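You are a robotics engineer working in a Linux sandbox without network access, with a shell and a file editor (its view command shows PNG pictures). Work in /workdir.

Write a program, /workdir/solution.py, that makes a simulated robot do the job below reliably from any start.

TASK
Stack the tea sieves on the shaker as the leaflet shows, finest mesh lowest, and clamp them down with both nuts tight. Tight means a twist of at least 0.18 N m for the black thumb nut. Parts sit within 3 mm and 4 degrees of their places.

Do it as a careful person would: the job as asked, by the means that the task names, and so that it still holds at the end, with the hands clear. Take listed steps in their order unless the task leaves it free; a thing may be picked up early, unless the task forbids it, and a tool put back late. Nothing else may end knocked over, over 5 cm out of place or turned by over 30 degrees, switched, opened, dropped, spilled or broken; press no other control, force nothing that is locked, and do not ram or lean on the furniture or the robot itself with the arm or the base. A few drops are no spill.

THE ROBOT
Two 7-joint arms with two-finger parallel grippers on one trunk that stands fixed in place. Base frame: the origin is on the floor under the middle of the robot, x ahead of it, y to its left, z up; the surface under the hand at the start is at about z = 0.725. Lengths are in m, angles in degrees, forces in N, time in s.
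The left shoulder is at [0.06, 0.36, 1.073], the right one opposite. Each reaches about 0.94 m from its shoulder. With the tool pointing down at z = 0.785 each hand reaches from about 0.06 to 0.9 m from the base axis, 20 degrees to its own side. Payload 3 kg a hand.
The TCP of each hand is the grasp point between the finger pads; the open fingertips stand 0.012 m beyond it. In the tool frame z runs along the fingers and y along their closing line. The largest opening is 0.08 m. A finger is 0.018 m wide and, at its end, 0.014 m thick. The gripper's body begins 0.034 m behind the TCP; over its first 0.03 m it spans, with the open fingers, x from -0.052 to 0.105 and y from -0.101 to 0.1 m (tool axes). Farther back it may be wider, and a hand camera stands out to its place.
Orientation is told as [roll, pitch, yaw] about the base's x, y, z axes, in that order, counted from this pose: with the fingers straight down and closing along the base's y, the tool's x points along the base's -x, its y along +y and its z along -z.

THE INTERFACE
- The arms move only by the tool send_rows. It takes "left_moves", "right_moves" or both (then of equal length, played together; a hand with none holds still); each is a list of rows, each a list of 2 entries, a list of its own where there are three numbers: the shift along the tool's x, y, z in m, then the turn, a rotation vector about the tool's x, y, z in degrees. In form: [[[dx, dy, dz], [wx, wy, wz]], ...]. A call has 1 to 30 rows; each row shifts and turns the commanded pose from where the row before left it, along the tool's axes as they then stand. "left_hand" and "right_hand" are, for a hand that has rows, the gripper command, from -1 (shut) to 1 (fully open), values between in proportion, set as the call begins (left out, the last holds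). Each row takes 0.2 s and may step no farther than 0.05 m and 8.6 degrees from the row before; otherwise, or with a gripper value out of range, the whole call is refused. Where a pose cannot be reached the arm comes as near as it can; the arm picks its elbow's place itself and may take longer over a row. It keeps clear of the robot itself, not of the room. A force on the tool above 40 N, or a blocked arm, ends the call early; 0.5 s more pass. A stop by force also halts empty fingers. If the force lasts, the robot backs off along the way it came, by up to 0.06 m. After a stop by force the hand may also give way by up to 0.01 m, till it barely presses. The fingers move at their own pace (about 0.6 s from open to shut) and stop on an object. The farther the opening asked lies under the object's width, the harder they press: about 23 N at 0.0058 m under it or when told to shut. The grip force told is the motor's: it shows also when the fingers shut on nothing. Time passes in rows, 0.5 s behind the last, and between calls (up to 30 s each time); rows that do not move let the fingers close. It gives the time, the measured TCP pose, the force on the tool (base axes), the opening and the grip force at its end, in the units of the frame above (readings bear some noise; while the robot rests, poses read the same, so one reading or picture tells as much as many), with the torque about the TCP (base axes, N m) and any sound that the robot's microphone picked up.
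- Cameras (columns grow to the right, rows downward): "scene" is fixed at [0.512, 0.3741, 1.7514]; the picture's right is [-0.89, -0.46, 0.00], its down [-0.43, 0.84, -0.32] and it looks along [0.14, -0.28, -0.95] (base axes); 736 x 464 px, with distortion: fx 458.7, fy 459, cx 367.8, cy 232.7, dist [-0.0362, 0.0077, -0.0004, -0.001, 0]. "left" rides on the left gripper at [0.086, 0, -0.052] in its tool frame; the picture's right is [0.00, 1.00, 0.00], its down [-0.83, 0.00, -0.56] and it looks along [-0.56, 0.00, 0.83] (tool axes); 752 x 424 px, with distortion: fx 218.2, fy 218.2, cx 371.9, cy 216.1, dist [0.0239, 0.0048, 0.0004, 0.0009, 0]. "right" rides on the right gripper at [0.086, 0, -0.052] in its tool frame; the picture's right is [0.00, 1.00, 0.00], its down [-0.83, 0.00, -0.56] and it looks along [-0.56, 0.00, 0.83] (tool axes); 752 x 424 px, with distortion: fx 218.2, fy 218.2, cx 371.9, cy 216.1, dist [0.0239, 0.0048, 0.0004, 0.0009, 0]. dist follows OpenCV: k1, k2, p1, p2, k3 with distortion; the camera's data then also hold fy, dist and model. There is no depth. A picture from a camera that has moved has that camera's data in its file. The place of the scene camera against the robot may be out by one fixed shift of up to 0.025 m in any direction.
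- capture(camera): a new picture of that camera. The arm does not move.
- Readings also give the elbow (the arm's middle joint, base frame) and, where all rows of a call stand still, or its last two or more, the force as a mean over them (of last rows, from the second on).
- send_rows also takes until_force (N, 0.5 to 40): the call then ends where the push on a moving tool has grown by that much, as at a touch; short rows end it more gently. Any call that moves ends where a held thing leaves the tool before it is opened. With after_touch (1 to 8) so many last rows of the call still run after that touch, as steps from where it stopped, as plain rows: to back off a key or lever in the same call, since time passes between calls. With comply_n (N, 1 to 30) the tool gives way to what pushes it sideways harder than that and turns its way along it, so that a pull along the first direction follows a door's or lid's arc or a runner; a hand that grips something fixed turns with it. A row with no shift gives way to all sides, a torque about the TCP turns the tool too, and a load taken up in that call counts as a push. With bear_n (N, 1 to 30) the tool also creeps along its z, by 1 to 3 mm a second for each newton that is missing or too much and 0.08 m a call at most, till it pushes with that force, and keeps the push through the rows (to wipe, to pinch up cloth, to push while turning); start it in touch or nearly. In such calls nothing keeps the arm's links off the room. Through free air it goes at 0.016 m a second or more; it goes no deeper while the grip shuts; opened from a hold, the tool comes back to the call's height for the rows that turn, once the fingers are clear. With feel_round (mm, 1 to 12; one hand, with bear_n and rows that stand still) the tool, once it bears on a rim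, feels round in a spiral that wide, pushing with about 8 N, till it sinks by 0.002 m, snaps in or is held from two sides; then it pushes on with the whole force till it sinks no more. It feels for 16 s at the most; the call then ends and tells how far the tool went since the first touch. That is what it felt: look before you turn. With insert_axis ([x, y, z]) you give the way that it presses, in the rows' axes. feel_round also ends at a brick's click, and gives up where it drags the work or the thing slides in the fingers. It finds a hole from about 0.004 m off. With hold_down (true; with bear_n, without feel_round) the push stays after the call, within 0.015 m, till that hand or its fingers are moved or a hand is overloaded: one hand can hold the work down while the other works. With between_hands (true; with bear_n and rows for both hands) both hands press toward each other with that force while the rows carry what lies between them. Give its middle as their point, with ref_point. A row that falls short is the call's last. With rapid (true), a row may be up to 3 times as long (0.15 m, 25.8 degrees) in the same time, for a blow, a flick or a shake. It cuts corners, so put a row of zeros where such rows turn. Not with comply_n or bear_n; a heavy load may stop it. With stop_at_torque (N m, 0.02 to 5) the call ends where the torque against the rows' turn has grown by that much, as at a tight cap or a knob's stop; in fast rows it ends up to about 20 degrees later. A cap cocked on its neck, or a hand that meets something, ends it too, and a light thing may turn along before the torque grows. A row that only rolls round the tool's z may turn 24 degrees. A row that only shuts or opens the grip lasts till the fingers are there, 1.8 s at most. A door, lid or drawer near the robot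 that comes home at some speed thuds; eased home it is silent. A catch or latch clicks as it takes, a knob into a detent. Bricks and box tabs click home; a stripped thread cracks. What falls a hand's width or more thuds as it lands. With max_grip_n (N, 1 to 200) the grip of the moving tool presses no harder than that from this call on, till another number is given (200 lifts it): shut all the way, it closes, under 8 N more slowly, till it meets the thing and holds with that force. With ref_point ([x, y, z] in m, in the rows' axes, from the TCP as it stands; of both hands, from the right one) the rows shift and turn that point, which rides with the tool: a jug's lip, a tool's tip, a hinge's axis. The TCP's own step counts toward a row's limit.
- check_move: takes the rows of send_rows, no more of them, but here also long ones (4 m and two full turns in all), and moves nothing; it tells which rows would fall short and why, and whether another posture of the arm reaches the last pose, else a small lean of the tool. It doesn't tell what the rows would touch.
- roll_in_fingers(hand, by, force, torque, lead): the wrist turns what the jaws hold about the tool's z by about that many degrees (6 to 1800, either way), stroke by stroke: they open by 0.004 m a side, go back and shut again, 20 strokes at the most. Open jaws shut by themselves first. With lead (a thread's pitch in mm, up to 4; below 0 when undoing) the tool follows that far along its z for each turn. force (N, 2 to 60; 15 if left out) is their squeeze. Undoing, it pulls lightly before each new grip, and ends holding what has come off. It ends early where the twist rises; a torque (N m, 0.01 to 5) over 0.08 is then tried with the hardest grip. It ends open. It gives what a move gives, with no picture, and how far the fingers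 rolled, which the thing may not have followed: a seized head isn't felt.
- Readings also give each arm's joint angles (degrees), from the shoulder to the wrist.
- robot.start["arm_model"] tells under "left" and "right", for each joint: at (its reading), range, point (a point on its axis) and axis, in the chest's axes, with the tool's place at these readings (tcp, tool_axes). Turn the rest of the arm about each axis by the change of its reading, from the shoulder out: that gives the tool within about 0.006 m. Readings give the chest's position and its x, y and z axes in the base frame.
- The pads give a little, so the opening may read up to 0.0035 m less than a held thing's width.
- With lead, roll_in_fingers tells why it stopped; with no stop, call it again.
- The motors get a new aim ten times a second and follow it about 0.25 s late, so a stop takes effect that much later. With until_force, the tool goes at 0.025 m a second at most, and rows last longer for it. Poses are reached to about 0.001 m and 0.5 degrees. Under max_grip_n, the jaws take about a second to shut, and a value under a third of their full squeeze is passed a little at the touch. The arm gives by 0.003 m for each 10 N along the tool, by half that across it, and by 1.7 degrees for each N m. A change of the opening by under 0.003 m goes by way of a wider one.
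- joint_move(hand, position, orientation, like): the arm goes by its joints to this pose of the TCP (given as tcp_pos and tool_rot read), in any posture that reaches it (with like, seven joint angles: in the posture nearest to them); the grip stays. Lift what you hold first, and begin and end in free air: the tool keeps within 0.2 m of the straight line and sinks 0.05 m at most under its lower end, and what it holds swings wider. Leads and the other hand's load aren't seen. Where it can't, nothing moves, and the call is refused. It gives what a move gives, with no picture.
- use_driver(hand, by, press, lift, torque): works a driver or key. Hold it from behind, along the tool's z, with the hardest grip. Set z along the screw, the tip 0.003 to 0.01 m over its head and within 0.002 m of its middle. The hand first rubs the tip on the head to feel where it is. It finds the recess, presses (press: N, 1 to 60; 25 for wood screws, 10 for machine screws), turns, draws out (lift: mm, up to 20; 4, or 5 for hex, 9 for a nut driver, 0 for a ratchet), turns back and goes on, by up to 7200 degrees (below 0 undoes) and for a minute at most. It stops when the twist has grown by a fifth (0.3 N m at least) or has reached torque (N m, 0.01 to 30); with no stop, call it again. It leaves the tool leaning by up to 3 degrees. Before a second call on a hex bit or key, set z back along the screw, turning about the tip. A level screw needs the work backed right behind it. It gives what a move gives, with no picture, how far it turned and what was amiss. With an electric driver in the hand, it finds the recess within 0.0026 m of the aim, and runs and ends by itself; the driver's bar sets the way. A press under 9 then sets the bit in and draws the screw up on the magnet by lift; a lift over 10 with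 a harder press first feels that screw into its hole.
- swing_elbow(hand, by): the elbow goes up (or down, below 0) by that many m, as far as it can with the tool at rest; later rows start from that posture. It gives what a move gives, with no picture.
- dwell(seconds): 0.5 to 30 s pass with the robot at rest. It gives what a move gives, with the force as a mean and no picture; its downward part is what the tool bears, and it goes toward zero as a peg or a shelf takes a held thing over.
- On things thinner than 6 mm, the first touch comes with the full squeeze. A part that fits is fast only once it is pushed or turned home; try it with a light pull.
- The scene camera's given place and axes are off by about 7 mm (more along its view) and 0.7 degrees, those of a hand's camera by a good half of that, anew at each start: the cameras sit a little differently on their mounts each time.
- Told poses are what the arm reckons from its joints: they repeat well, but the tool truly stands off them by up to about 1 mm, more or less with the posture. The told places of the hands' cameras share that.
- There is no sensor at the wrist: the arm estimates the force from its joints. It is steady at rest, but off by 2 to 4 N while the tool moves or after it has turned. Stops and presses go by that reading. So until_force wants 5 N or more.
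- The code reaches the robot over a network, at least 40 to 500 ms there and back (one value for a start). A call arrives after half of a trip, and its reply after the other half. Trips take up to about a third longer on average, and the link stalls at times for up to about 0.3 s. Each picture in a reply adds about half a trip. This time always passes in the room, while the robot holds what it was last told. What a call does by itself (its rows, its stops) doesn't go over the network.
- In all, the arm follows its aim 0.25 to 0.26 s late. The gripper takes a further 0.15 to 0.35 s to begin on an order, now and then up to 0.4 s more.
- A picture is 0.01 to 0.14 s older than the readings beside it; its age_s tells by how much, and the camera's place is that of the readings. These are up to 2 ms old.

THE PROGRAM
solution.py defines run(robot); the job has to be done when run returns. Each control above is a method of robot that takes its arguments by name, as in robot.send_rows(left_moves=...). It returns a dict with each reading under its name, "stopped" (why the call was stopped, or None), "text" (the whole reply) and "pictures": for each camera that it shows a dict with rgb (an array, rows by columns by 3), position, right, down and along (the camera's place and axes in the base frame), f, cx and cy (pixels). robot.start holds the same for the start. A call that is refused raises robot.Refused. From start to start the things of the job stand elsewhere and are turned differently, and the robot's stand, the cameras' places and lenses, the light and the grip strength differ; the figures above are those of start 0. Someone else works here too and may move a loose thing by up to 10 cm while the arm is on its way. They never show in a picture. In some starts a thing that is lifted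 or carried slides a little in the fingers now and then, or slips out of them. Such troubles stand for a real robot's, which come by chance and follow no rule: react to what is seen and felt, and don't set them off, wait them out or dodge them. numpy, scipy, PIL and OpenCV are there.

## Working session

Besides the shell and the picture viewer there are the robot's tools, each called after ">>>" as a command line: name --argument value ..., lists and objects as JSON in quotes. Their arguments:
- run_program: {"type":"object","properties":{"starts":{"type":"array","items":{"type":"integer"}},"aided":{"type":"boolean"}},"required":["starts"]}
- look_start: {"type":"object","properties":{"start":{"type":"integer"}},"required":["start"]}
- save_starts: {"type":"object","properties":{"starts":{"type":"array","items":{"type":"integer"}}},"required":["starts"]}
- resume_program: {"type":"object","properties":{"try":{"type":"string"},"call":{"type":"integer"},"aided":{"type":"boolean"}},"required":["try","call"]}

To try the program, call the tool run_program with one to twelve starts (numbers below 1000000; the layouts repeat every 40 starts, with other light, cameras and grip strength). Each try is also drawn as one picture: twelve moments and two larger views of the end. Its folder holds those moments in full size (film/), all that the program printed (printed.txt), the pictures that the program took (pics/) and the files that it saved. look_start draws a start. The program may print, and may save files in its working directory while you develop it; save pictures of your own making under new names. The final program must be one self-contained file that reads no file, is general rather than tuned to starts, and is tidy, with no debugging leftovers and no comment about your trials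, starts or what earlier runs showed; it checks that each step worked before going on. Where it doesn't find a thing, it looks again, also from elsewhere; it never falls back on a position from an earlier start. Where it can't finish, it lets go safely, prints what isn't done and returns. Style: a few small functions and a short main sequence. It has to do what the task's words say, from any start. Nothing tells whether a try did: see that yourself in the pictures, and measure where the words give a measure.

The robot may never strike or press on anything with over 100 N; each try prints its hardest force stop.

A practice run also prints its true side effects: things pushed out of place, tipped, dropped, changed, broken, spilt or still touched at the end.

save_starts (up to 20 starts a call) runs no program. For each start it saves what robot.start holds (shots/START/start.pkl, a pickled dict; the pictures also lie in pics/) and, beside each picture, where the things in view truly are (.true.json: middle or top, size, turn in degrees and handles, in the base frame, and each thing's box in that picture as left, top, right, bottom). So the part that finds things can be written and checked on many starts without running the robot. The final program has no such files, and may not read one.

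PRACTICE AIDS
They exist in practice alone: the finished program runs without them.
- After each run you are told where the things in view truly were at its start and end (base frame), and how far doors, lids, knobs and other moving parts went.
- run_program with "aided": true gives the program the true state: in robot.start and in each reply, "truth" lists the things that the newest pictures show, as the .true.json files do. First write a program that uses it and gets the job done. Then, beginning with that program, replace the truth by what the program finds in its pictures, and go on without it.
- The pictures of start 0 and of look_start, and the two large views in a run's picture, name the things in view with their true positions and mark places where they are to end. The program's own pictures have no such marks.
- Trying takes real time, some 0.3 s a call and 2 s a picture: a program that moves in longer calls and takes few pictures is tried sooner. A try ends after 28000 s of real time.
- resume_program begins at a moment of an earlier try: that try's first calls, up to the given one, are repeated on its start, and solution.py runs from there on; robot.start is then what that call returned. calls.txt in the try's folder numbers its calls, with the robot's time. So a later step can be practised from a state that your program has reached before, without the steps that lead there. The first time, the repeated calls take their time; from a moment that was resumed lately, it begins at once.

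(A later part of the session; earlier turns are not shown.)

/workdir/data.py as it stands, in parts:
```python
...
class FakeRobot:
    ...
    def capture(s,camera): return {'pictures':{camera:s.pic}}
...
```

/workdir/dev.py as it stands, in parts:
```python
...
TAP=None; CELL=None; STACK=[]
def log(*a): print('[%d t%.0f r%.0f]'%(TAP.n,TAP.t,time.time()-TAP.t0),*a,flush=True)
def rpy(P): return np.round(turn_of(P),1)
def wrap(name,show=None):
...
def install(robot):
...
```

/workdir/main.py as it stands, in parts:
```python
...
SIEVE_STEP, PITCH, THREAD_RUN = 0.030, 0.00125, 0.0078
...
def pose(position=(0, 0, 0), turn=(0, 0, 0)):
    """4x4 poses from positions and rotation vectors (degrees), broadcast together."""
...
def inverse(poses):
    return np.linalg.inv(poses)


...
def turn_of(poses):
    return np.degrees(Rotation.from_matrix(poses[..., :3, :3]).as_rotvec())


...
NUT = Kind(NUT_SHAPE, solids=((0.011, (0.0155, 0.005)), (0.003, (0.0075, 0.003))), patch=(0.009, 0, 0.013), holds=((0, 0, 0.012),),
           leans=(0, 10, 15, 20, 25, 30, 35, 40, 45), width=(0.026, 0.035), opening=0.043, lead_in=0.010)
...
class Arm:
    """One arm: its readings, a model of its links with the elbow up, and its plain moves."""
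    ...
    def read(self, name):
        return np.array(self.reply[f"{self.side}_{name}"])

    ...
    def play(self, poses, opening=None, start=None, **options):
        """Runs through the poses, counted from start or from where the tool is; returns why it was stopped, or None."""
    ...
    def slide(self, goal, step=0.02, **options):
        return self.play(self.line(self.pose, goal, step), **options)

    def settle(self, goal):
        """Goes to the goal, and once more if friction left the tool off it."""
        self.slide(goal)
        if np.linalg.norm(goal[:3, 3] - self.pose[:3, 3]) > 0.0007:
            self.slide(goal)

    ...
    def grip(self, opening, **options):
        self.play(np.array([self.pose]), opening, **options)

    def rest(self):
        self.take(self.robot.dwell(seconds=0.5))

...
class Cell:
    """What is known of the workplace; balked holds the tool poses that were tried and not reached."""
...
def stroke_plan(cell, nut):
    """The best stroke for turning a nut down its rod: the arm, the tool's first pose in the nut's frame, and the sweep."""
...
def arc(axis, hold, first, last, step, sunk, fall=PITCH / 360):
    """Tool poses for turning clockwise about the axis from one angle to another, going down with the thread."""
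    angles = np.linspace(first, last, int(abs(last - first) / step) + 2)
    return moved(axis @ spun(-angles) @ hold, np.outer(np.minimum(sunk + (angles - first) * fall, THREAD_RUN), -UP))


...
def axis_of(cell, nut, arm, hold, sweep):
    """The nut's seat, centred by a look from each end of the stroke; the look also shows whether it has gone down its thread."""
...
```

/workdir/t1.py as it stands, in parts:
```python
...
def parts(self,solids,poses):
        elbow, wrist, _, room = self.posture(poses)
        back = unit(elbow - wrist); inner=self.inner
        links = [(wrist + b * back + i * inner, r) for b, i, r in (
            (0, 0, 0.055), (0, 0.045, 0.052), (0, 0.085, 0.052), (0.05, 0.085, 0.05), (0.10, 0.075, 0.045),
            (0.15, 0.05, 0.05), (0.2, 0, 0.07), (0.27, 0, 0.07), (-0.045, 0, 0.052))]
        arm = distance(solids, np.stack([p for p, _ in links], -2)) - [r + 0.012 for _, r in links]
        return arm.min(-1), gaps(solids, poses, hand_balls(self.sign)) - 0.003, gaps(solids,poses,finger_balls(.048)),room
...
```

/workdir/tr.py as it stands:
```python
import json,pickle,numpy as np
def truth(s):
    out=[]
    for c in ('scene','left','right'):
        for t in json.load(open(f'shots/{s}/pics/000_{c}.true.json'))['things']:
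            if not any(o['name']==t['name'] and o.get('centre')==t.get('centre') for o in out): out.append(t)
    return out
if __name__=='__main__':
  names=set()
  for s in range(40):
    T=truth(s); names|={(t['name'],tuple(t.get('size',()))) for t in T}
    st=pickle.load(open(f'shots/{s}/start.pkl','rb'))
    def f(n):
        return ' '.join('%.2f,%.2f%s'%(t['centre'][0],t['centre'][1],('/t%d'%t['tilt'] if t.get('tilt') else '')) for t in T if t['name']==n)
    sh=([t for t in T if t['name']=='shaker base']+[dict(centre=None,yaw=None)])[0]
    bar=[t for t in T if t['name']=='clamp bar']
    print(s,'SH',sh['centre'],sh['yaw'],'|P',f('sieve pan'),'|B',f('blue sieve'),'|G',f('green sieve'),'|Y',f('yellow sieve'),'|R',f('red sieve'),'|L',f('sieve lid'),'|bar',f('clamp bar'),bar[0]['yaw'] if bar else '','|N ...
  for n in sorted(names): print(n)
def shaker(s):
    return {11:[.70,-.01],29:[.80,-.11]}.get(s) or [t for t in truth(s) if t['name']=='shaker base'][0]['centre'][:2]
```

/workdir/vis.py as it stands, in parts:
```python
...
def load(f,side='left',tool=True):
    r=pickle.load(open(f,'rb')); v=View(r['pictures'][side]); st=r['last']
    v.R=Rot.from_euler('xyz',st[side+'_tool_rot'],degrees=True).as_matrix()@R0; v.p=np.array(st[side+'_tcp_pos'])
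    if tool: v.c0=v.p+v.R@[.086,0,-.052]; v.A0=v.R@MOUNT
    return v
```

```bash
cd /workdir && cat > drift.py <<'E'
import pickle,glob,sys,numpy as np
from tr import shaker
for d in sorted(glob.glob(f'runs/{sys.argv[1]}*')):
    s=int(d.split('start')[1]); sh=np.array(shaker(s%40)); print(d)
    last=None
    for f in sorted(glob.glob(d+'/v*.pkl')):
        D=pickle.load(open(f,'rb'))
        T=[t for t in D['truth'] or [] if t['centre'][2]>0.78 and np.hypot(*(t['centre'][:2]-sh))<.09 and t['name'] not in('sieve leaflet',) and 'rod' not in t['name']]
        T.sort(key=lambda t:t['centre'][2])
        if D['where'][-1:]==['put'] or 'axis_of' in D['where']:
            line=' '.join('%s(%d,%d%s)'%(t['name'].replace('sieve','').strip()[:3],*np.round((t['centre'][:2]-sh)*1e3),',t%d'%t['tilt'] if t['tilt'] else '') for t in T)
            print('  ',f[-8:-4],D['side'][0],D['now'],((D['shaker'][:2,3]-sh)*1e3).round(1),line)
E
python3 drift.py 021_start0; python3 drift.py 021_start7;  python3 drift.py 021_start13
```

```text
runs/021_start0
   v014 l right nut [ 0.9 -0.7] sha(0,0)
   v020 r pan [0.9 0. ] pan(0,0) sha(0,0)
   v026 l blue sieve [0.6 0.5] pan(0,0) blu(0,0) sha(0,0)
   v030 l green sieve [0.7 0.6] pan(0,0) blu(0,0) gre(0,-1) sha(0,0)
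   v034 l yellow sieve [0.4 0.7] pan(0,0) blu(0,0) gre(0,0) sha(0,0) yel(0,0)
   v038 r red sieve [ 1.1 -0.1] pan(0,0) blu(0,0) gre(0,0) sha(0,0) yel(0,0) red(0,-1)
   v042 l lid [0.7 0.7] pan(0,0) blu(0,0) gre(0,0) sha(0,0) yel(0,0) red(1,-1) lid(1,0)
   v046 l clamp bar [ 0.2 -0.1] pan(0,0) blu(0,0) gre(0,0) sha(0,0) yel(0,0) red(1,-1) lid(1,0) cla(0,0)
   v050 l left nut [0.7 0.5] pan(0,0) blu(0,0) gre(0,0) sha(0,0) yel(0,0) red(1,-1) lid(1,0) cla(0,0) bla(0,76)
   v051 l left nut [0.8 0.3] pan(0,0) blu(0,0) gre(0,0) sha(0,0) yel(0,0) red(1,-1) lid(1,0) cla(0,0) bla(0,76)
   v052 l left nut [0.8 0.3] pan(0,0) blu(0,0) gre(0,0) sha(0,0) yel(0,0) red(1,-1) lid(1,0) cla(0,0) bla(0,76)
   v060 r right nut [ 1.4 -0. ] pan(0,0) blu(0,0) gre(0,0) sha(0,0) yel(0,0) red(1,-1) lid(1,0) cla(0,0) bla(0,76) bla(0,-76)
   v061 r right nut [ 1.1 -0.2] pan(0,0) blu(0,0) gre(0,0) sha(0,0) yel(0,0) red(1,-1) lid(1,0) cla(0,0) bla(0,76) bla(0,-76)
   v062 r right nut [ 1.1 -0.2] pan(0,0) blu(0,0) gre(0,0) sha(0,0) yel(0,0) red(1,-1) lid(1,0) cla(0,0) bla(0,76) bla(0,-76)
   v063 r right nut [ 1.1 -0.2] pan(1,-1) blu(1,0) gre(2,0) sha(1,0) yel(2,0) red(2,-1) lid(3,0) cla(2,0) bla(0,76) bla(1,-76)
   v064 r right nut [ 1.1 -0.2] pan(1,-1) blu(1,0) gre(2,0) sha(1,0) yel(2,0) red(2,-1) lid(3,0) cla(2,0) bla(0,76) bla(1,-76)
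   v065 l left nut [ 1.1 -0.2] pan(1,-1) blu(1,0) gre(2,0) sha(1,0) yel(3,0) red(3,-1) lid(3,0) cla(2,0,t1) bla(1,-76) bla(1,76)
   v066 l left nut [ 1.1 -0.2] pan(1,-1) blu(1,0) gre(2,0) sha(1,0) yel(3,0) red(3,-1) lid(3,0) cla(2,0,t1) bla(1,-76) bla(1,76)
   v067 r right nut [ 1.1 -0.2] pan(1,0) blu(1,0) gre(2,0) sha(1,0) yel(2,0) red(3,-1) lid(3,0) cla(2,0) bla(1,-76) bla(1,76)
   v068 r right nut [ 1.1 -0.2] pan(1,0) blu(1,0) gre(2,0) sha(1,0) yel(2,0) red(3,-1) lid(3,0) cla(2,0) bla(1,-76) bla(1,76)
runs/021_start7
   v016 r pan [0.3 0.3] pan(0,0) sha(0,0)
   v020 r blue sieve [0.5 0.1] pan(0,0) blu(-1,0) sha(0,0)
   v024 l green sieve [1.1 0.7] pan(0,0) blu(0,1) gre(1,1) sha(0,0)
   v028 l yellow sieve [2.  0.9] pan(0,0) blu(0,1) gre(1,1) sha(0,0) yel(1,0)
   v032 r red sieve [0.9 0. ] pan(0,0) blu(0,1) gre(1,1) sha(0,0) yel(1,0) red(0,1)
   v036 r lid [0.7 0.1] pan(0,0) blu(0,1) gre(1,1) sha(0,0) yel(1,0) red(1,1) lid(1,0)
   v040 r clamp bar [ 0.7 -0.9] pan(0,0) blu(0,1) gre(1,1) sha(0,0) yel(1,0) red(1,1) lid(1,0) cla(0,0)
   v044 r left nut [ 0.7 -0.2] pan(0,0) blu(0,1) gre(1,1) sha(0,0) yel(1,0) red(1,1) lid(1,0) cla(0,0) bla(0,76)
   v045 l left nut [-0.3  0.1] pan(0,0) blu(0,1) gre(1,1) sha(0,0) yel(1,0) red(1,1) lid(1,0) cla(0,0) bla(0,76)
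   v046 l left nut [-0.3  0.1] pan(0,0) blu(0,1) gre(1,1) sha(0,0) yel(1,0) red(1,1) lid(1,0) cla(0,0) bla(0,76)
   v050 r right nut [ 0.6 -0.6] pan(0,0) blu(1,1) gre(1,1) sha(0,0) yel(2,0) red(3,1) lid(3,0) cla(1,0) bla(0,76) bla(0,-76)
   v051 r right nut [ 0.9 -0.8] pan(0,0) blu(1,1) gre(1,1) sha(0,0) yel(2,0) red(3,1) lid(3,0) cla(1,0) bla(0,76) bla(0,-76)
   v052 r right nut [ 0.9 -0.8] pan(0,0) blu(1,1) gre(1,1) sha(0,0) yel(2,0) red(3,1) lid(3,0) cla(1,0) bla(0,76) bla(0,-76)
   v053 r right nut [ 0.9 -0.8] pan(1,0) blu(1,0) gre(2,0) sha(0,0) yel(2,0) red(3,0) lid(3,-1) cla(1,-1) bla(0,76) bla(1,-76)
   v054 r right nut [ 0.9 -0.8] pan(1,0) blu(1,0) gre(2,0) sha(0,0) yel(2,0) red(3,0) lid(3,-1) cla(1,-1) bla(0,76) bla(1,-76)
   v055 l left nut [ 0.9 -0.8] pan(1,-1) blu(1,-1) gre(2,-1) sha(1,-1) yel(2,-1) red(3,-2) lid(3,-2) cla(1,-2,t1) bla(-1,-77) bla(2,75)
   v056 l left nut [ 0.9 -0.8] pan(1,-1) blu(1,-1) gre(2,-1) sha(1,-1) yel(2,-1) red(3,-2) lid(3,-2) cla(1,-2,t1) bla(-1,-77) bla(2,75)
   v057 r right nut [ 0.9 -0.8] pan(0,0) blu(1,0) gre(1,0) sha(0,0) yel(2,-1) red(3,-1) lid(3,-2) cla(1,-1) bla(-2,-76) bla(2,76)
   v058 r right nut [ 0.9 -0.8] pan(0,0) blu(1,0) gre(1,0) sha(0,0) yel(2,-1) red(3,-1) lid(3,-2) cla(1,-1) bla(-2,-76) bla(2,76)
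runs/021_start13
   v016 r pan [ 1.2 -0. ] pan(0,0) sha(0,0)
   v024 r blue sieve [ 1.4 -0.1] pan(1,0) blu(1,0) sha(0,0)
   v028 l green sieve [1.8 0.8] pan(1,0) blu(1,0) gre(1,1) sha(0,0)
   v032 l yellow sieve [1.5 1.1] pan(1,0) blu(1,0) gre(1,1) sha(0,0) yel(1,1)
   v036 r red sieve [2.3 0.5] pan(1,0) blu(1,0) gre(1,1) sha(0,0) yel(1,1) red(1,0)
   v040 r lid [2.4 0. ] pan(1,0) blu(1,0) gre(1,1) sha(0,0) yel(1,1) red(2,0) lid(2,-1)
   v044 r clamp bar [0.7 0.6] pan(1,0) blu(1,0) gre(1,1) sha(0,0) yel(1,1) red(2,0) lid(2,-1) cla(0,0)
   v048 l left nut [1.2 0.2] pan(1,0) blu(1,0) gre(1,1) sha(0,0) yel(2,1) red(2,0) lid(2,-1) cla(0,0) bla(0,76)
   v049 l left nut [1.  0.5] pan(1,0) blu(1,0) gre(1,1) sha(0,0) yel(2,1) red(2,0) lid(2,-1) cla(0,0) bla(0,76)
   v050 l left nut [1.  0.5] pan(1,0) blu(1,0) gre(1,1) sha(0,0) yel(2,1) red(2,0) lid(2,-1) cla(0,0) bla(0,76)
   v054 r right nut [1.2 0.9] pan(1,0) blu(1,0) gre(1,1) sha(0,0) yel(2,1) red(2,0) lid(2,-1) cla(0,0) bla(0,76) bla(0,-76)
   v055 r right nut [1.  0.6] pan(1,0) blu(1,0) gre(1,1) sha(0,0) yel(2,1) red(2,0) lid(2,-1) cla(0,0) bla(0,76) bla(0,-76)
   v056 r right nut [1.  0.6] pan(1,0) blu(1,0) gre(1,1) sha(0,0) yel(2,1) red(2,0) lid(2,-1) cla(0,0) bla(0,76) bla(0,-76)
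   v057 r right nut [1.  0.6] pan(1,0) blu(1,0) gre(1,1) sha(0,0) yel(2,0) red(2,0) lid(3,-2) cla(1,0) bla(0,76) bla(0,-76)
   v058 r right nut [1.  0.6] pan(1,0) blu(1,0) gre(1,1) sha(0,0) yel(2,0) red(2,0) lid(3,-2) cla(1,0) bla(0,76) bla(0,-76)
   v059 l left nut [1.  0.6] pan(1,0) blu(1,0) gre(1,0) sha(0,0) yel(2,0) red(2,-1) lid(3,-2) cla(1,0,t1) bla(0,-76) bla(0,76)
   v060 l left nut [1.  0.6] pan(1,0) blu(1,0) gre(1,0) sha(0,0) yel(2,0) red(2,-1) lid(3,-2) cla(1,0,t1) bla(0,-76) bla(0,76)
   v061 r right nut [1.  0.6] pan(1,0) blu(1,0) gre(1,1) sha(0,0) yel(2,0) red(2,-1) lid(3,-2) cla(1,0) bla(0,-76) bla(0,76)
   v062 r right nut [1.  0.6] pan(1,0) blu(1,0) gre(1,1) sha(0,0) yel(2,0) red(2,-1) lid(3,-2) cla(1,0) bla(0,-76) bla(0,76)
```

```bash
cd /workdir && grep -n -B12 -A12 "did not get there" runs/021_start0/printed.txt | cut -c1-200; grep -n -B14 -A8 "slipped" runs/021_start3/printed.txt | cut -c1-200; python3 -c "
import pickle
D=pickle.load(open('runs/021_start0/v030.pkl','rb'))
for t in D['truth'][:6]: print(t)
"
```

```text
36-[84 t133 r161] spot pan v18 ['pick', 'check_load'] 0.59 err [ 0.8 -0.3  0.4] tilt 0.7/1 moved [ 0.3 -0.3 -0.2] cpu 0.3
37-[84 t133 r161] pick pan r c1.9 t10/10 goal [0.801 0.039 0.768] opening 0.0049 cpu 0.4
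38-[86 t137 r166]   elbow right [ 0.033 -0.051 -0.008] -> [ 0.022 -0.034 -0.004] [0.63 0.04 0.87]
39-[90 t140 r172] spot pan v19 ['put', 'check_load'] 0.61 err [0.8 0.5 0.5] tilt 0.3/0 moved [-0.1 -0.1  0.1] cpu 0.3
40-[90 t140 r172] track_shaker 0.72 [0.8009 0.04  ] -0.03 cpu 0.1
41-[92 t143 r176] lower True off [ 0.197  -0.2001  0.2801] F [1.3 0.2 0. ] cpu 0.0
42-[96 t147 r180] spot pan v20 ['put'] 0.74 err [ 1.1 -0.2  0.1] tilt 0.3/0 moved [-0.  -0.  -0.2] cpu 0.1
43-[96 t147 r180] track_shaker 0.69 [0.8011 0.0401] -0.07 cpu 0.1
44-[96 t147 r180] == seat blue sieve
45-[101 t154 r188] spot blue sieve v21 ['pick'] 0.69 err [ 1.   0.  -0.1] tilt 0.3/0 moved [ 1.  -0.  -0.1] cpu 0.1
46-[107 t160 r196] spot blue sieve v22 ['pick', 'check_load'] 0.66 err [ 1.4  0.  -0.5] tilt 0.3/0 moved [0.2 0.4 0. ] cpu 0.1
47-[107 t160 r196] pick blue sieve r c1.7 t1/0 goal [0.801 0.04  0.798] opening 0.0047 cpu 0.3
48:blue sieve: the hand did not get there
49-[114 t175 r211]   elbow left [-0.016  0.065 -0.005] -> [-0.015  0.065 -0.005] [0.34 0.45 1.22]
50-[117 t182 r218] spot blue sieve v23 ['pick'] 0.68 err [ 0.2  0.2 -0.1] tilt 0.1/0 moved [-0.6  1.5 -0.1] cpu 0.0
51-[123 t188 r228] spot blue sieve v24 ['pick', 'check_load'] 0.72 err [ 0.1 -0.  -0.5] tilt 0.3/0 moved [-1.   1.1 -0.3] cpu 0.1
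52-[123 t188 r228] pick blue sieve l c0.8 t0/0 goal [0.801 0.04  0.798] opening 0.0046 cpu 0.2
53-[127 t192 r237] spot blue sieve v25 ['put', 'check_load'] 0.70 err [ 0.8  0.6 -0.6] tilt 0.2/0 moved [ 1.2  0.2 -0.3] cpu 0.1
54-[127 t192 r237] track_shaker 0.73 [0.8006 0.0405] 0.02 cpu 0.1
55-[130 t196 r243] lower True off [ 0.5364 -0.1756 -0.1776] F [0.9 0.6 0.5] cpu 0.0
56-[134 t199 r250] spot blue sieve v26 ['put'] 0.73 err [ 1.   0.4 -0.4] tilt 0.1/0 moved [-0.2 -0.1 -0.2] cpu 0.1
57-[134 t199 r250] track_shaker 0.76 [0.8005 0.0406] 0.02 cpu 0.1
58-[134 t199 r250] == seat green sieve
59-[139 t207 r262] spot green sieve v27 ['pick'] 0.65 err [ 0.3  0.5 -0.4] tilt 0.1/0 moved [-0.4 -0.3  0.1] cpu 0.1
60-[145 t213 r272] spot green sieve v28 ['pick', 'check_load'] 0.60 err [ 0.8  0.4 -0.2] tilt 0.4/0 moved [-0.3 -0.3  0.3] cpu 0.2
115-[265 t455 r557] spot left nut v51 ['put', 'check_load'] 0.67 err [ 0.3  0.8 -0.4] tilt 0.5/1 moved [-0.   0.2 -0.4] cpu 0.0
116-[265 t455 r557] track_shaker 0.69 [0.6502 0.091 ] 0.05 cpu 0.1
117-[267 t459 r564] lower True off [ 0.1685  0.1191 -0.3564] F [ 0.9 -0.5  1.6] cpu 0.0
118-[271 t464 r571] spot left nut v52 ['turn_nut', 'put'] 0.71 err [-0.   1.7  0.3] tilt 1.7/0 moved [-0.5  0.7  0.8] cpu 0.0
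119-[271 t464 r571] track_shaker 0.72 [0.6498 0.0908] 0.08 cpu 0.0
120-[271 t464 r571] stroke_plan left nut left lean 0 sweep 280 cpu 0.0
121-[277 t476 r581] spot left nut v54 ['turn_nut', 'axis_of'] 0.64 err [-0.1  1.2  0.2] tilt 0.9/0 moved [0.1 0.5 0.3] cpu 0.1
122-[277 t476 r581] axis_of off [0.2063 0.3926] z 0.9643 turned 0 cpu 0.1
123-[314 t568 r743] == run_down right nut
124-[319 t576 r750] spot right nut v55 ['turn_nut', 'pick'] 0.61 err [-0.2  1.8  0.5] tilt 1.8/0 moved [-0.4  0.   0.1] cpu 0.2
125-[325 t585 r758] spot right nut v56 ['pick', 'check_load'] 0.61 err [ 0.6  0.3 -0.7] tilt 0.9/1 moved [ 1.9 -0.2 -0.6] cpu 0.2
126-[325 t585 r758] pick right nut l c-0.0 t2/0 goal [0.65  0.015 0.964] opening 0.0311 cpu 0.5
127-[326 t589 r761]   STOP send_rows stopped in row 9 (left hand): the held thing left the tool; the commanded pose is now the measured one
128-[326 t589 r761]   TXT heard: thud
129:right nut: it slipped out of the fingers
130-[337 t608 r779] find_parts 
131-      right nut [0.496 0.164 0.732] err [ 0.5  1.2 -0.4] tilt 1.3/0 cpu 1.3
132-[342 t618 r786] spot right nut v60 ['turn_nut', 'pick'] 0.61 err [0.2 1.5 0.7] tilt 1.7/0 moved [-0.5  0.3  1.1] cpu 0.2
133-[348 t627 r795] spot right nut v61 ['pick', 'check_load'] 0.65 err [ 0.5  0.8 -0.5] tilt 0.6/0 moved [ 0.7 -0.3 -0.3] cpu 0.0
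134-[348 t627 r795] pick right nut l c0.2 t1/0 goal [0.65  0.015 0.964] opening 0.0311 cpu 0.3
135-[352 t634 r803] spot right nut v62 ['put', 'check_load'] 0.69 err [ 0.3  0.3 -0.9] tilt 0.6/1 moved [ 0.1 -0.2 -1.1] cpu 0.0
136-[352 t634 r803] track_shaker 0.62 [0.6499 0.0917] 0.12 cpu 0.0
137-[354 t637 r807] lower True off [ 0.6618 -0.3224  0.0205] F [ 1.7  0.  -0.8] cpu 0.0
{'name': 'sieve pan', 'centre': [0.8, 0.04, 0.788], 'size': [0.106, 0.106, 0.038], 'yaw': 112.0, 'tilt': 0, 'foot_top_z': [0.769, 0.807]}
{'name': 'blue sieve', 'centre': [0.8, 0.04, 0.818], 'size': [0.106, 0.106, 0.038], 'yaw': -15.0, 'tilt': 0, 'foot_top_z': [0.799, 0.837]}
{'name': 'green sieve', 'centre': [0.8, 0.039, 0.848], 'size': [0.106, 0.106, 0.038], 'yaw': 159.0, 'tilt': 0, 'foot_top_z': [0.829, 0.867]}
{'name': 'yellow sieve', 'centre': [0.694, 0.242, 0.752], 'size': [0.106, 0.106, 0.038], 'yaw': 78.0, 'tilt': 0, 'foot_top_z': [0.733, 0.771]}
{'name': 'red sieve', 'centre': [0.824, -0.129, 0.752], 'size': [0.106, 0.106, 0.038], 'yaw': -177.0, 'tilt': 0, 'foot_top_z': [0.733, 0.771]}
{'name': 'sieve lid', 'centre': [0.61, -0.064, 0.747], 'size': [0.106, 0.106, 0.029], 'yaw': 85.0, 'tilt': 0, 'foot_top_z': [0.733, 0.762]}
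```

```bash
cd /workdir && ls runs/021_start7 | grep -v pkl; ls runs/021_start7/film; sed -n 235,300p runs/021_start7/calls.txt | cut -c1-200; grep -n "nut" runs/021_start7/printed.txt | cut -c1-170 | tail -42
```

```text
calls.txt
film
film.png
pics
printed.txt
solution.py
00_0s.png
01_44s.png
02_68s.png
03_118s.png
04_148s.png
05_209s.png
06_258s.png
07_357s.png
08_445s.png
09_613s.png
10_719s.png
11_831s.png
235 398.7 s send_rows
236 399.9 s swing_elbow
237 404.3 s send_rows
238 405.6 s send_rows
239 406.9 s dwell
240 407.3 s capture
241 412.9 s send_rows
242 414.2 s dwell
243 414.5 s capture
244 417.0 s send_rows
245 418.0 s send_rows
246 419.0 s send_rows
247 420.9 s send_rows
248 425.4 s send_rows
249 427.0 s send_rows
250 430.6 s send_rows
251 431.6 s send_rows
252 432.6 s send_rows
253 434.6 s send_rows
254 439.1 s send_rows
255 441.3 s send_rows
256 444.9 s send_rows
257 445.9 s send_rows
258 447.0 s send_rows
259 449.0 s send_rows
260 453.4 s send_rows
261 455.5 s send_rows
262 459.1 s send_rows
263 460.1 s send_rows
264 461.2 s send_rows
265 462.9 s send_rows
266 467.3 s send_rows
267 469.1 s send_rows
268 472.8 s send_rows
269 473.8 s send_rows
270 474.8 s send_rows
271 476.9 s send_rows
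272 481.4 s send_rows
273 483.2 s send_rows
274 486.9 s send_rows
275 488.1 s send_rows
276 489.6 s send_rows
277 494.0 s send_rows
278 496.3 s send_rows
279 500.0 s send_rows
280 501.0 s send_rows
281 502.1 s send_rows
282 504.1 s send_rows
283 507.7 s send_rows
284 509.6 s send_rows
285 510.8 s send_rows
286 515.5 s send_rows
287 516.6 s swing_elbow
288 521.6 s send_rows
289 522.9 s dwell
290 523.2 s capture
291 524.6 s send_rows
292 526.4 s send_rows
293 528.5 s send_rows
294 529.9 s send_rows
295 531.2 s dwell
296 531.5 s capture
297 533.9 s send_rows
298 536.4 s send_rows
299 537.6 s send_rows
300 538.9 s dwell
15:      left nut [ 0.541 -0.12   0.732] err [-0.2 -0.2 -0.3] tilt 3.2/0
16:      right nut [ 0.599 -0.135  0.732] err [ 0.5 -0.3  0.1] tilt 1.6/0 cpu 9.4
17:[42 t71 r88] == lay_ready right nut
18:[47 t90 r102] spot right nut v10 ['lay_ready'] 0.62 err [-0.1 -0.9  1. ] tilt 2.0/0 moved [-0.7 -0.6  0.8] cpu 0.2
19:[47 t90 r102] == lay_ready left nut
20:[50 t94 r106] spot left nut v11 ['lay_ready'] 0.64 err [ 0.2 -0.3  1.2] tilt 2.9/0 moved [1.1 0.3 1.5] cpu 0.0
91:[212 t362 r501] == run_down left nut
92:[218 t370 r509] spot left nut v41 ['turn_nut', 'pick'] 0.68 err [ 0.1 -0.5  0.5] tilt 1.8/0 moved [-0.5 -0.7 -0.7] cpu 0.0
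93:[224 t379 r519] spot left nut v42 ['pick', 'check_load'] 0.60 err [ 0.4 -0.5  0.6] tilt 2.5/2 moved [ 0.8 -0.4  0.2] cpu 0.2
94:[224 t379 r519] pick left nut r c0.1 t3/0 goal [0.7   0.015 0.964] opening 0.0312 cpu 0.4
95:[228 t385 r528] spot left nut v43 ['put', 'check_load'] 0.63 err [1.2 0.3 0.2] tilt 0.6/1 moved [ 0.6  0.8 -0.4] cpu 0.0
98:[234 t393 r540] spot left nut v44 ['turn_nut', 'put'] 0.71 err [-0.1 -0.4  0.7] tilt 2.2/0 moved [-1.3 -1.4  0.5] cpu 0.0
100:[234 t393 r540] stroke_plan left nut left lean 0 sweep 280 cpu 0.0
102:[243 t414 r557] spot left nut v46 ['turn_nut', 'axis_of'] 0.66 err [0.9 0.6 1.1] tilt 0.4/0 moved [1.2 0.5 1.2] cpu 0.1
104:[285 t511 r749] == run_down right nut
106:[290 t523 r759] spot right nut v47 ['turn_nut', 'pick'] 0.63 err [ 1.5 -0.2  0.4] tilt 5.4/0 moved [ 2.4  1.3 -0.6] cpu 0.0
107:[296 t531 r770] spot right nut v48 ['pick', 'check_load'] 0.60 err [-2.5 -0.8  1.4] tilt 1.4/0 moved [-3.9 -1.2  0.5] cpu 0.2
108:[296 t531 r770] pick right nut r c0.5 t9/10 goal [ 0.7   -0.136  0.964] opening 0.0300 cpu 0.3
109:[301 t539 r779] spot right nut v49 ['put', 'check_load'] 0.70 err [-0.5 -1.4  0.5] tilt 0.7/2 moved [ 2.  -0.7 -0.6] cpu 0.0
112:[308 t548 r793] spot right nut v50 ['turn_nut', 'put'] 0.74 err [ 1.5 -0.7  0.7] tilt 0.9/0 moved [1.3 0.1 0.2] cpu 0.0
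114:[308 t548 r793] stroke_plan right nut right lean 0 sweep 270 cpu 0.0
115:[314 t559 r803] spot right nut v52 ['turn_nut', 'axis_of'] 0.68 err [ 0.4 -0.3  1.2] tilt 0.6/0 moved [-0.4  0.5  1.3] cpu 0.1
117:[358 t656 r999] == tighten right nut
118:[358 t656 r999] stroke_plan right nut right lean 0 sweep 270 cpu 0.0
120:[365 t672 r1013] spot right nut v54 ['turn_nut', 'axis_of'] 0.60 err [-0.8 -0.7  0.1] tilt 1.6/0 moved [-0.4  0.   0.8] cpu 0.4
124:[400 t729 r1285] == tighten left nut
125:[400 t729 r1286] stroke_plan left nut left lean 0 sweep 280 cpu 0.0
126:[407 t746 r1330] spot left nut v56 ['turn_nut', 'axis_of'] 0.61 err [1.  0.7 0.3] tilt 1.1/0 moved [2.2 0.5 1. ] cpu 0.4
129:[427 t782 r1564] == tighten right nut
130:[427 t782 r1564] stroke_plan right nut right lean 0 sweep 270 cpu 0.0
133:[436 t804 r1628] spot right nut v58 ['turn_nut', 'axis_of'] 0.63 err [ 0.1 -0.7  0.5] tilt 1.7/0 moved [-2.5  0.   0.4] cpu 0.1
136:Done: the sieves are stacked and both nuts are tight.
```

```bash
cd /workdir && for s in 2 3 4 5; do python3 drift.py 021_start$s | grep -E "runs|nut" | awk 'NR==1||NR%2==0' | cut -c1-170; done
python3 - <<'E'
import re
s=open('dev.py').read()
s=s.replace("""def log(*a): print('[%d t%.0f r%.0f]'%(TAP.n,TAP.t,time.time()-TAP.t0),*a,flush=True)""",
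"""def log(*a):
    with open('log.txt','a') as f: print('[%d t%.0f r%.0f]'%(TAP.n,TAP.t,time.time()-TAP.t0),*a,file=f)""")
s+='''
def restore(robot,path,seated=()):
    st=pickle.load(open(path,'rb')); c=main.Cell(robot,[Arm(robot,'left'),Arm(robot,'right')])
    c.shaker,c.leaflet,c.room=st['shaker'],st['leaflet'],st['room']
    for p,q in zip(c.parts,st['parts']): p.pose,p.seated,p.turned,p.lost=q
    for a,f in zip(c.arms,st['fix']): a.camera_fix=f
    for p in c.parts:
        if p.name in seated: p.pose,p.seated=c.shaker@p.seat,True
    return c
def stack(sh):
    T=[t for t in TAP.last.get('truth') or [] if t['centre'][2]>0.74 and np.hypot(*(np.array(t['centre'][:2])-sh))<.09 and t['name'] not in('sieve leaflet',) and 'rod' not in t['name']]
    T.sort(key=lambda t:t['centre'][2])
    return ' '.join('%s(%d,%d%s)'%(t['name'].replace('sieve','').strip()[:3],*np.round((np.array(t['centre'][:2])-sh)*1e3),(',t%d'%t['tilt'] if t['tilt'] else '')+(',z%.3f y%d'%(t['centre'][2],t['yaw']) if 'nut' in t['name'] else '')) for t in T)
'''
open('dev.py','w').write(s)
E
cat > solution.py <<'E'
import sys; sys.path.insert(0,'/workdir')
import main, dev
from main import *
from dev import log
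def run(robot):
    robot=dev.install(robot)
    cell=dev.restore(robot,'/workdir/runs/021_start7/state_212.pkl',['left nut'])
    cell.shaker[:2,3]=(0.6997,-0.0599)
    nut=cell.parts[7]; sh=np.array([.7,-.06])
    arm,hold,sweep=stroke_plan(cell,nut); axis=axis_of(cell,nut,arm,hold,sweep); first=0
    def rd(tag,want):
        print(tag,'F',arm.read('ft_force').round(1),'dev',((arm.pose-want)[:3,3]*1e3).round(2),'rot',turn_of(arm.pose@inverse(want)).round(2),'op %.4f g %.1f'%(arm.opening,arm.read('gripper_force')),dev.stack(sh)[-150:] if tag[0]=='o' else '')
    for k in range(3):
        sunk=nut.turned*PITCH/360
        back=arc(axis,hold,first,0,22,sunk,0)
        arm.play(back) if first else arm.slide(back[-1],0.005,until_force=10)
        arm.settle(back[-1]); arm.rest(); rd('before',back[-1]); print('  closing dir',arm.pose[:2,1].round(2))
        arm.grip(0); arm.rest(); rd('gripped',back[-1])
        P=arc(axis,hold,0,sweep,16,sunk)
        if k==0:
            for i in range(0,len(P)-1,3):
                arm.play(P[i+1:i+4],start=P[i]); rd('  at %d'%(i+3),P[i+1:i+4][-1])
        else: arm.play(P[1:],start=P[0]); rd('end',P[-1])
        arm.rest(); rd('rest',P[-1])
        arm.grip(NUT.opening); arm.rest(); robot.capture(camera='left'); rd('opened',P[-1]); first=sweep; nut.turned+=sweep
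E
```

```text
runs/021_start2
   v044 l left nut [-0.1 -0.6] pan(1,0) blu(0,0) gre(1,0) sha(0,0) yel(1,1) red(2,1) lid(2,1) cla(1,1) bla(0,76)
   v046 l left nut [-0.1 -0.6] pan(1,0) blu(0,0) gre(1,0) sha(0,0) yel(1,1) red(2,1) lid(2,1) cla(1,1) bla(0,76)
   v051 r right nut [-0.1 -0.6] pan(0,0) blu(0,0) gre(0,0) sha(0,0) yel(1,1) red(0,1) lid(0,1) cla(-1,1) bla(0,76) bla(0,-76)
   v053 r right nut [-0.1 -0.6] pan(1,1) blu(0,1) gre(0,1) sha(0,1) yel(1,1) red(0,1) lid(0,1) cla(-1,1) bla(0,-75) bla(0,77)
   v055 l left nut [-0.1 -0.6] pan(1,0) blu(0,0) gre(1,0) sha(0,0) yel(1,1) red(0,1) lid(1,1) cla(0,1,t1) bla(0,-76) bla(0,76)
   v057 r right nut [-0.1 -0.6] pan(1,1) blu(0,1) gre(1,1) sha(0,1) yel(1,1) red(0,1) lid(0,1) cla(0,1) bla(0,-75) bla(0,77)
runs/021_start22
runs/021_start3
   v014 l right nut [1.5 0. ] sha(0,0)
   v053 l left nut [-0.2  0.8] pan(0,1) blu(0,0) gre(0,1) sha(0,0) yel(1,0) red(1,0) lid(1,0) cla(1,1) bla(0,76)
   v063 l right nut [-0.1  1.7] pan(0,1) blu(0,0) gre(0,1) sha(0,0) yel(1,1) red(1,0) lid(1,1) cla(0,1) bla(0,76) bla(0,-76)
   v065 r right nut [-0.1  1.7] pan(0,1) blu(0,0) gre(0,1) sha(0,0) yel(1,1) red(1,0) lid(1,1) cla(0,1) bla(0,76) bla(0,-76)
   v067 r right nut [-0.1  1.7] pan(0,1) blu(0,0) gre(0,1) sha(0,0) yel(1,1) red(1,0) lid(1,1) cla(1,1) bla(0,-76) bla(0,76)
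   v069 l left nut [-0.1  1.7] pan(0,1) blu(0,0) gre(0,0) sha(0,0) yel(1,0) red(1,0) lid(1,0) cla(1,0,t1) bla(0,-76) bla(0,76)
   v071 r right nut [-0.1  1.7] pan(0,1) blu(0,0) gre(0,0) sha(0,0) yel(1,0) red(1,0) lid(1,0) cla(1,0) bla(0,-76) bla(0,76)
runs/021_start4
   v048 l left nut [ 1.6 -1.2] pan(0,0) blu(0,0) gre(1,0) sha(0,0) yel(1,0) red(0,0) lid(0,0) cla(0,0) bla(0,76)
   v050 l left nut [ 1.7 -0.9] pan(0,0) blu(0,0) gre(1,0) sha(0,0) yel(1,0) red(0,0) lid(0,0) cla(0,0) bla(0,76)
   v055 r right nut [ 0.5 -1.8] pan(1,0) blu(1,0) gre(1,0) sha(0,0) yel(1,0) red(1,-1) lid(1,0) cla(1,0) bla(0,76) bla(0,-76)
   v057 r right nut [ 0.5 -1.8] pan(1,0) blu(1,0) gre(2,0) sha(0,0) yel(2,-1) red(1,-1) lid(1,0) cla(1,-1) bla(1,76) bla(0,-76)
   v059 l left nut [ 0.5 -1.8] pan(1,0) blu(1,-1) gre(2,-1) sha(0,0) yel(2,-1) red(1,-2) lid(1,-1) cla(1,-1,t1) bla(0,-76) bla(1,76)
   v061 r right nut [ 0.5 -1.8] pan(1,0) blu(1,0) gre(2,-1) sha(1,0) yel(2,-1) red(2,-1) lid(1,-1) cla(1,-1) bla(0,-76) bla(1,76)
runs/021_start5
   v014 l right nut [0.2 0.5] sha(0,0)
   v049 l left nut [-1.   0.8] pan(0,0) blu(0,1) gre(0,0) sha(0,0) yel(0,0) red(0,0) lid(0,1) cla(1,0) bla(0,76)
   v054 l right nut [-1.2  0.8] pan(0,0) blu(-1,1) gre(-1,0) sha(0,0) yel(-1,0) red(-1,0) lid(-1,1) cla(0,0) bla(-1,76) bla(0,-76)
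   v056 l right nut [-1.4  0.5] pan(0,0) blu(-1,1) gre(-1,0) sha(0,0) yel(-1,0) red(-1,0) lid(-1,1) cla(0,0) bla(-1,76) bla(0,-76)
   v058 l right nut [-1.4  0.5] pan(0,0) blu(-1,1) gre(-2,1) sha(-1,0) yel(-2,1) red(-2,1) lid(-3,1) cla(-2,0) bla(-1,76) bla(-1,-76)
   v060 l left nut [-1.4  0.5] pan(0,0) blu(-1,1) gre(-1,0) sha(-1,0) yel(-2,0) red(-2,0) lid(-2,1) cla(-1,0,t1) bla(-1,-76) bla(-1,76)
   v062 l right nut [-1.4  0.5] pan(0,0) blu(-1,1) gre(-2,1) sha(-1,1) yel(-2,0) red(-2,0) lid(-2,1) cla(-1,0) bla(-1,-75) bla(-1,77)
```

>>> resume_program --try "021_start7" --call 243 --aided true

```text
start 7: the program ran to its end; ended at 491 s after 42 calls; force stops 0; side effects: none; picture: runs/022_start7/film.png
truly, at the start (base frame, m): sieve pan middle [0.575, -0.37, 0.752], turned -90.0 degrees; blue sieve middle [0.766, -0.37, 0.752], turned -173.0 degrees; green sieve middle [0.744, 0.149, 0.752], turned 159.0 degrees; yellow sieve middle [0.54, 0.335, 0.749], turned -21.0 degrees; red sieve middle [0.72, -0.24, 0.752], turned -90.0 degrees; sieve lid middle [0.575, -0.235, 0.747], turned -90.0 degrees; clamp bar middle [0.541, 0.003, 0.738], turned -126.0 degrees; black thumb nut middle [0.542, -0.12, 0.741], turned -91.0 degrees; black thumb nut middle [0.599, -0.135, 0.741], turned -76.0 degrees; shaker base middle [0.7, -0.06, 0.854], turned -90.0 degrees; sieve set board middle [0.65, -0.06, 0.729], turned -90.0 degrees; sieve leaflet middle [0.967, -0.024, 0.858], turned -86.0 degrees
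truly, at the end (base frame, m): sieve pan middle [0.7, -0.06, 0.788], turned -60.0 degrees; blue sieve middle [0.701, -0.059, 0.818], turned -143.0 degrees; green sieve middle [0.701, -0.059, 0.848], turned 138.0 degrees; yellow sieve middle [0.702, -0.06, 0.878], turned -71.0 degrees; red sieve middle [0.702, -0.059, 0.908], turned -81.0 degrees; sieve lid middle [0.702, -0.06, 0.933], turned -80.0 degrees; clamp bar middle [0.701, -0.06, 0.953], turned -90.0 degrees; black thumb nut middle [0.7, 0.016, 0.97], turned 158.0 degrees; black thumb nut middle [0.599, -0.135, 0.741], turned -76.0 degrees; shaker base middle [0.7, -0.06, 0.854], turned -90.0 degrees; sieve set board middle [0.65, -0.06, 0.729], turned -90.0 degrees; sieve leaflet middle [0.967, -0.024, 0.858], turned -86.0 degrees
before F [-0.7  1.   0.2] dev [ 0.21 -0.06 -0.5 ] rot [0.   0.   0.28] op 0.0426 g 0.2 
  closing dir [-0.94  0.34]
gripped F [-3.4  2.   0.3] dev [-0.79  0.14 -0.5 ] rot [0.03 0.09 0.28] op 0.0308 g 37.3 
  at 3 F [-2.1  0.6 -1.3] dev [-0.39 -0.36 -0.44] rot [ 0.09  0.04 -0.05] op 0.0308 g 37.7 
  at 6 F [-2.8 -0.3 -1.3] dev [-0.49 -0.86 -0.68] rot [0.04 0.09 0.12] op 0.0304 g 38.1 
  at 9 F [-3.7 -1.6 -2.9] dev [-0.89 -1.26 -0.61] rot [0.09 0.03 0.08] op 0.0304 g 38.2 
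  at 12 F [-4.8 -1.8 -1.9] dev [-1.39 -1.36 -0.25] rot [ 0.   -0.    0.05] op 0.0304 g 37.7 
  at 15 F [-9.9  0.6  1.6] dev [-1.69 -0.86 -0.19] rot [0.1  0.03 0.02] op 0.0304 g 38.1 
  at 18 F [-7.1  2.4  0.6] dev [-1.69 -0.26 -0.63] rot [ 0.09 -0.05 -0.12] op 0.0304 g 37.7 
rest F [-6.6  1.9  0.4] dev [-1.69 -0.26 -0.63] rot [ 0.09 -0.05 -0.12] op 0.0304 g 38.3 
opened F [-0.6  2.  -1.6] dev [-1.69 -0.26 -0.63] rot [ 0.09 -0.05 -0.22] op 0.0426 g 0.0 pan(0,0) blu(0,1) gre(1,1) sha(0,0) yel(1,0) red(1,1) lid(1,0) cla(0,0) bla(0,76,z0.972 y-1)
before F [ 0.   1.6 -1.7] dev [ 0.11 -0.06 -0.33] rot [ 0.03  0.09 -0.22] op 0.0426 g 0.1 
  closing dir [-0.94  0.35]
gripped F [-3.   2.7 -1.2] dev [-0.69  0.14 -0.23] rot [ 0.07  0.19 -0.12] op 0.0300 g 37.6 
end F [-5.9  2.4  0.3] dev [-1.59 -0.16 -0.46] rot [ 0.05  0.09 -0.52] op 0.0300 g 38.2 
rest F [-5.6  2.5  0.2] dev [-1.49 -0.16 -0.46] rot [ 0.14  0.04 -0.52] op 0.0300 g 37.6 
opened F [-0.4  2.2 -1.5] dev [-1.59 -0.16 -0.46] rot [ 0.14  0.04 -0.62] op 0.0429 g 0.0 pan(0,0) blu(0,1) gre(1,1) sha(0,0) yel(1,0) red(1,1) lid(1,0) cla(1,0) bla(0,76,z0.971 y78)
before F [-0.8  1.1 -1.2] dev [ 0.51 -0.16 -0.06] rot [ 0.09 -0.03 -0.02] op 0.0429 g 0.0 
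  closing dir [-0.94  0.34]
gripped F [-4.1  1.9 -0.4] dev [-0.79 -0.36 -0.46] rot [ 0.13  0.06 -0.02] op 0.0308 g 38.0 
end F [-8.   3.2 -1.6] dev [-1.09 -0.36 -0.38] rot [-0.04  0.14 -0.22] op 0.0308 g 37.9 
rest F [-6.7  3.1 -2.2] dev [-0.99 -0.36 -0.38] rot [-0.04  0.14 -0.12] op 0.0308 g 37.8 
opened F [-2.   2.5 -2.3] dev [-0.99 -0.36 -0.38] rot [-0.04  0.14 -0.32] op 0.0429 g 0.0 pan(0,0) blu(1,1) gre(1,1) sha(0,0) yel(2,0) red(2,1) lid(2,0) cla(1,0) bla(0,76,z0.970 y158)
```

```bash
cd /workdir && cat > solution.py <<'E'
import sys; sys.path.insert(0,'/workdir')
import main, dev
from main import *
from dev import log
def run(robot):
    robot=dev.install(robot)
    cell=dev.restore(robot,'/workdir/runs/021_start7/state_212.pkl',['left nut'])
    cell.shaker[:2,3]=(0.6997,-0.0599)
    nut=cell.parts[7]; sh=np.array([.7,-.06])
    arm,hold,sweep=stroke_plan(cell,nut); axis=axis_of(cell,nut,arm,hold,sweep); first=0
    print(axis[:3,3])
    def rd(tag,want):
        print('%.1f'%robot.t,tag,'F',arm.read('ft_force').round(1),'dev',((arm.pose-want)[:3,3]*1e3).round(2),'rot',turn_of(arm.pose@inverse(want)).round(2),'op %.4f g %.1f'%(arm.opening,arm.read('gripper_force')),dev.stack(sh)[-150:] if tag[0]=='o' else '',arm.reply['stopped'] or '')
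    for k in range(5):
        sunk=nut.turned*PITCH/360
        back=arc(axis,hold,first,0,22,sunk,0)
        arm.play(back) if first else arm.slide(back[-1],0.005,until_force=10)
        arm.settle(back[-1]); rd('before',back[-1])
        C=[dict(comply_n=2),dict(comply_n=1),dict(comply_n=3),dict(comply_n=2),{}][k]
        arm.grip(0,**(C if k<3 else {'max_grip_n':4} if k==4 else {})); rd('gripped',back[-1])
        P=arc(axis,hold,0,sweep,16,sunk)
        if k in(0,4):
            for i in range(0,len(P)-1,3):
                arm.play(P[i+1:i+4],start=P[i],**C); rd('  at %d'%(i+3),P[i+1:i+4][-1])
        else: arm.play(P[1:],start=P[0],**C); rd('end',P[-1])
        arm.grip(NUT.opening); robot.capture(camera='left'); rd('opened',P[-1]); first=sweep; nut.turned+=sweep
E
```

```text
(no output)
```

>>> resume_program --try "021_start7" --call 243 --aided true

```text
start 7: the program ran to its end; ended at 504 s after 46 calls; force stops 0; side effects: none; picture: runs/023_start7/film.png
truly, at the start (base frame, m): sieve pan middle [0.575, -0.37, 0.752], turned -90.0 degrees; blue sieve middle [0.766, -0.37, 0.752], turned -173.0 degrees; green sieve middle [0.744, 0.149, 0.752], turned 159.0 degrees; yellow sieve middle [0.54, 0.335, 0.749], turned -21.0 degrees; red sieve middle [0.72, -0.24, 0.752], turned -90.0 degrees; sieve lid middle [0.575, -0.235, 0.747], turned -90.0 degrees; clamp bar middle [0.541, 0.003, 0.738], turned -126.0 degrees; black thumb nut middle [0.542, -0.12, 0.741], turned -91.0 degrees; black thumb nut middle [0.599, -0.135, 0.741], turned -76.0 degrees; shaker base middle [0.7, -0.06, 0.854], turned -90.0 degrees; sieve set board middle [0.65, -0.06, 0.729], turned -90.0 degrees; sieve leaflet middle [0.967, -0.024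, 0.858], turned -86.0 degrees
truly, at the end (base frame, m): sieve pan middle [0.7, -0.06, 0.788], turned -60.0 degrees; blue sieve middle [0.7, -0.059, 0.818], turned -143.0 degrees; green sieve middle [0.701, -0.059, 0.848], turned 138.0 degrees; yellow sieve middle [0.702, -0.06, 0.878], turned -71.0 degrees; red sieve middle [0.702, -0.059, 0.908], turned -81.0 degrees; sieve lid middle [0.702, -0.06, 0.933], turned -80.0 degrees; clamp bar middle [0.701, -0.06, 0.953], turned -90.0 degrees; black thumb nut middle [0.7, 0.016, 0.968], turned -30.0 degrees; black thumb nut middle [0.599, -0.135, 0.741], turned -76.0 degrees; shaker base middle [0.7, -0.06, 0.854], turned -90.0 degrees; sieve set board middle [0.65, -0.06, 0.729], turned -90.0 degrees; sieve leaflet middle [0.967, -0.024, 0.858], turned -86.0 degrees
(1,1) sha(0,0) yel(1,0) red(1,1) lid(1,0) cla(0,0) bla(0,76,z0.972 y0) 
450.0 before F [-0.5  0.5  2.7] dev [-0.13 -0.34  0.07] rot [ 0.54  0.01 -0.42] op 0.0433 g 0.0  
451.9 gripped F [-3.   1.1 -0.1] dev [-0.83  0.06 -0.13] rot [ 0.57  0.11 -0.42] op 0.0300 g 38.2  
456.3 end F [ 4.  -0.9 -0.7] dev [-1.73 -0.04 -0.36] rot [-0.48 -0.42 -0.72] op 0.0300 g 37.7  
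458.1 opened F [ 0.9  0.3 -0.5] dev [-1.63 -0.14 -0.16] rot [-0.09  0.05 -0.72] op 0.0429 g 0.1 pan(0,0) blu(0,1) gre(1,1) sha(0,0) yel(1,0) red(1,1) lid(1,0) cla(1,0) bla(0,76,z0.971 y78) 
463.3 before F [ 1.5 -0.4  0.1] dev [ 0.27 -0.44 -0.46] rot [-0.02  0.22 -0.32] op 0.0429 g 0.1  
464.7 gripped F [-0.3  0.3  0.6] dev [-0.93 -0.04 -0.16] rot [-0.02  0.22 -0.32] op 0.0308 g 38.0  
469.1 end F [-1.   0.2 -0.3] dev [-1.63 -0.04 -0.18] rot [-0.73 -0.85 -0.62] op 0.0308 g 37.6  
470.5 opened F [-1.2  0.6 -0.1] dev [-1.63 -0.04 -0.18] rot [-0.64 -0.9  -0.52] op 0.0429 g 0.1 pan(0,0) blu(0,1) gre(1,1) sha(0,0) yel(1,0) red(2,1) lid(2,0) cla(1,0) bla(0,76,z0.970 y158) 
475.7 before F [-1.5  0.3 -0.4] dev [ 0.47  0.06 -0.08] rot [-0.26 -0.12 -0.42] op 0.0429 g 0.0  
477.4 gripped F [-5.   1.7  0. ] dev [-0.63  0.26 -0.18] rot [-0.22 -0.02 -0.32] op 0.0312 g 38.3  
481.8 end F [-3.8  4.5  0.5] dev [-2.13  0.06 -0.21] rot [-0.96 -2.22 -0.61] op 0.0312 g 38.6  
483.7 opened F [ 0.5  1.4 -1.8] dev [-2.13  0.06 -0.21] rot [-0.96 -2.22 -0.71] op 0.0433 g 0.1 pan(0,0) blu(0,1) gre(1,1) sha(0,0) yel(2,0) red(2,1) lid(2,0) cla(1,0) bla(0,76,z0.969 y-122) 
488.8 before F [ 0.  -1.1 -0.5] dev [0.17 0.46 0.29] rot [ 0.25 -0.2  -0.22] op 0.0433 g 0.0  
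492.9 gripped F [ 0.1 -0.9  0.4] dev [-0.73  0.56  0.69] rot [ 0.28 -0.1  -0.22] op 0.0315 g 3.2  
494.3   at 3 F [ 2.3 -2.4  0.4] dev [0.17 0.06 0.65] rot [ 0.32  0.03 -0.45] op 0.0315 g 4.2  
495.7   at 6 F [ 2.7 -5.   1.2] dev [-0.03 -0.94  0.61] rot [ 0.05 -0.13 -0.28] op 0.0315 g 3.4  
497.2   at 9 F [-2.9 -2.   2.3] dev [-0.73 -1.04  0.48] rot [ 0.06  0.13 -0.52] op 0.0315 g 2.7  
498.7   at 12 F [-2.3 -1.9  1.2] dev [-0.93 -0.74  0.44] rot [ 0.23  0.22 -0.45] op 0.0312 g 1.9  
500.7   at 15 F [ 1.7 -2.8  0.2] dev [-0.03 -0.04 -0.1 ] rot [-0.12  0.07 -0.48] op 0.0308 g 1.8  
502.1   at 18 F [-0.5 -3.1  0.1] dev [-0.63 -0.44 -0.14] rot [-0.09  0.05 -0.62] op 0.0308 g 1.6  
503.5 opened F [ 0.8 -0.4  0.4] dev [ 0.17  0.96 -0.24] rot [-0.09  0.05 -0.62] op 0.0426 g 0.0 pan(0,0) blu(0,1) gre(1,1) sha(0,0) yel(2,0) red(2,1) lid(2,0) cla(1,0) bla(0,76,z0.968 y-30)
```

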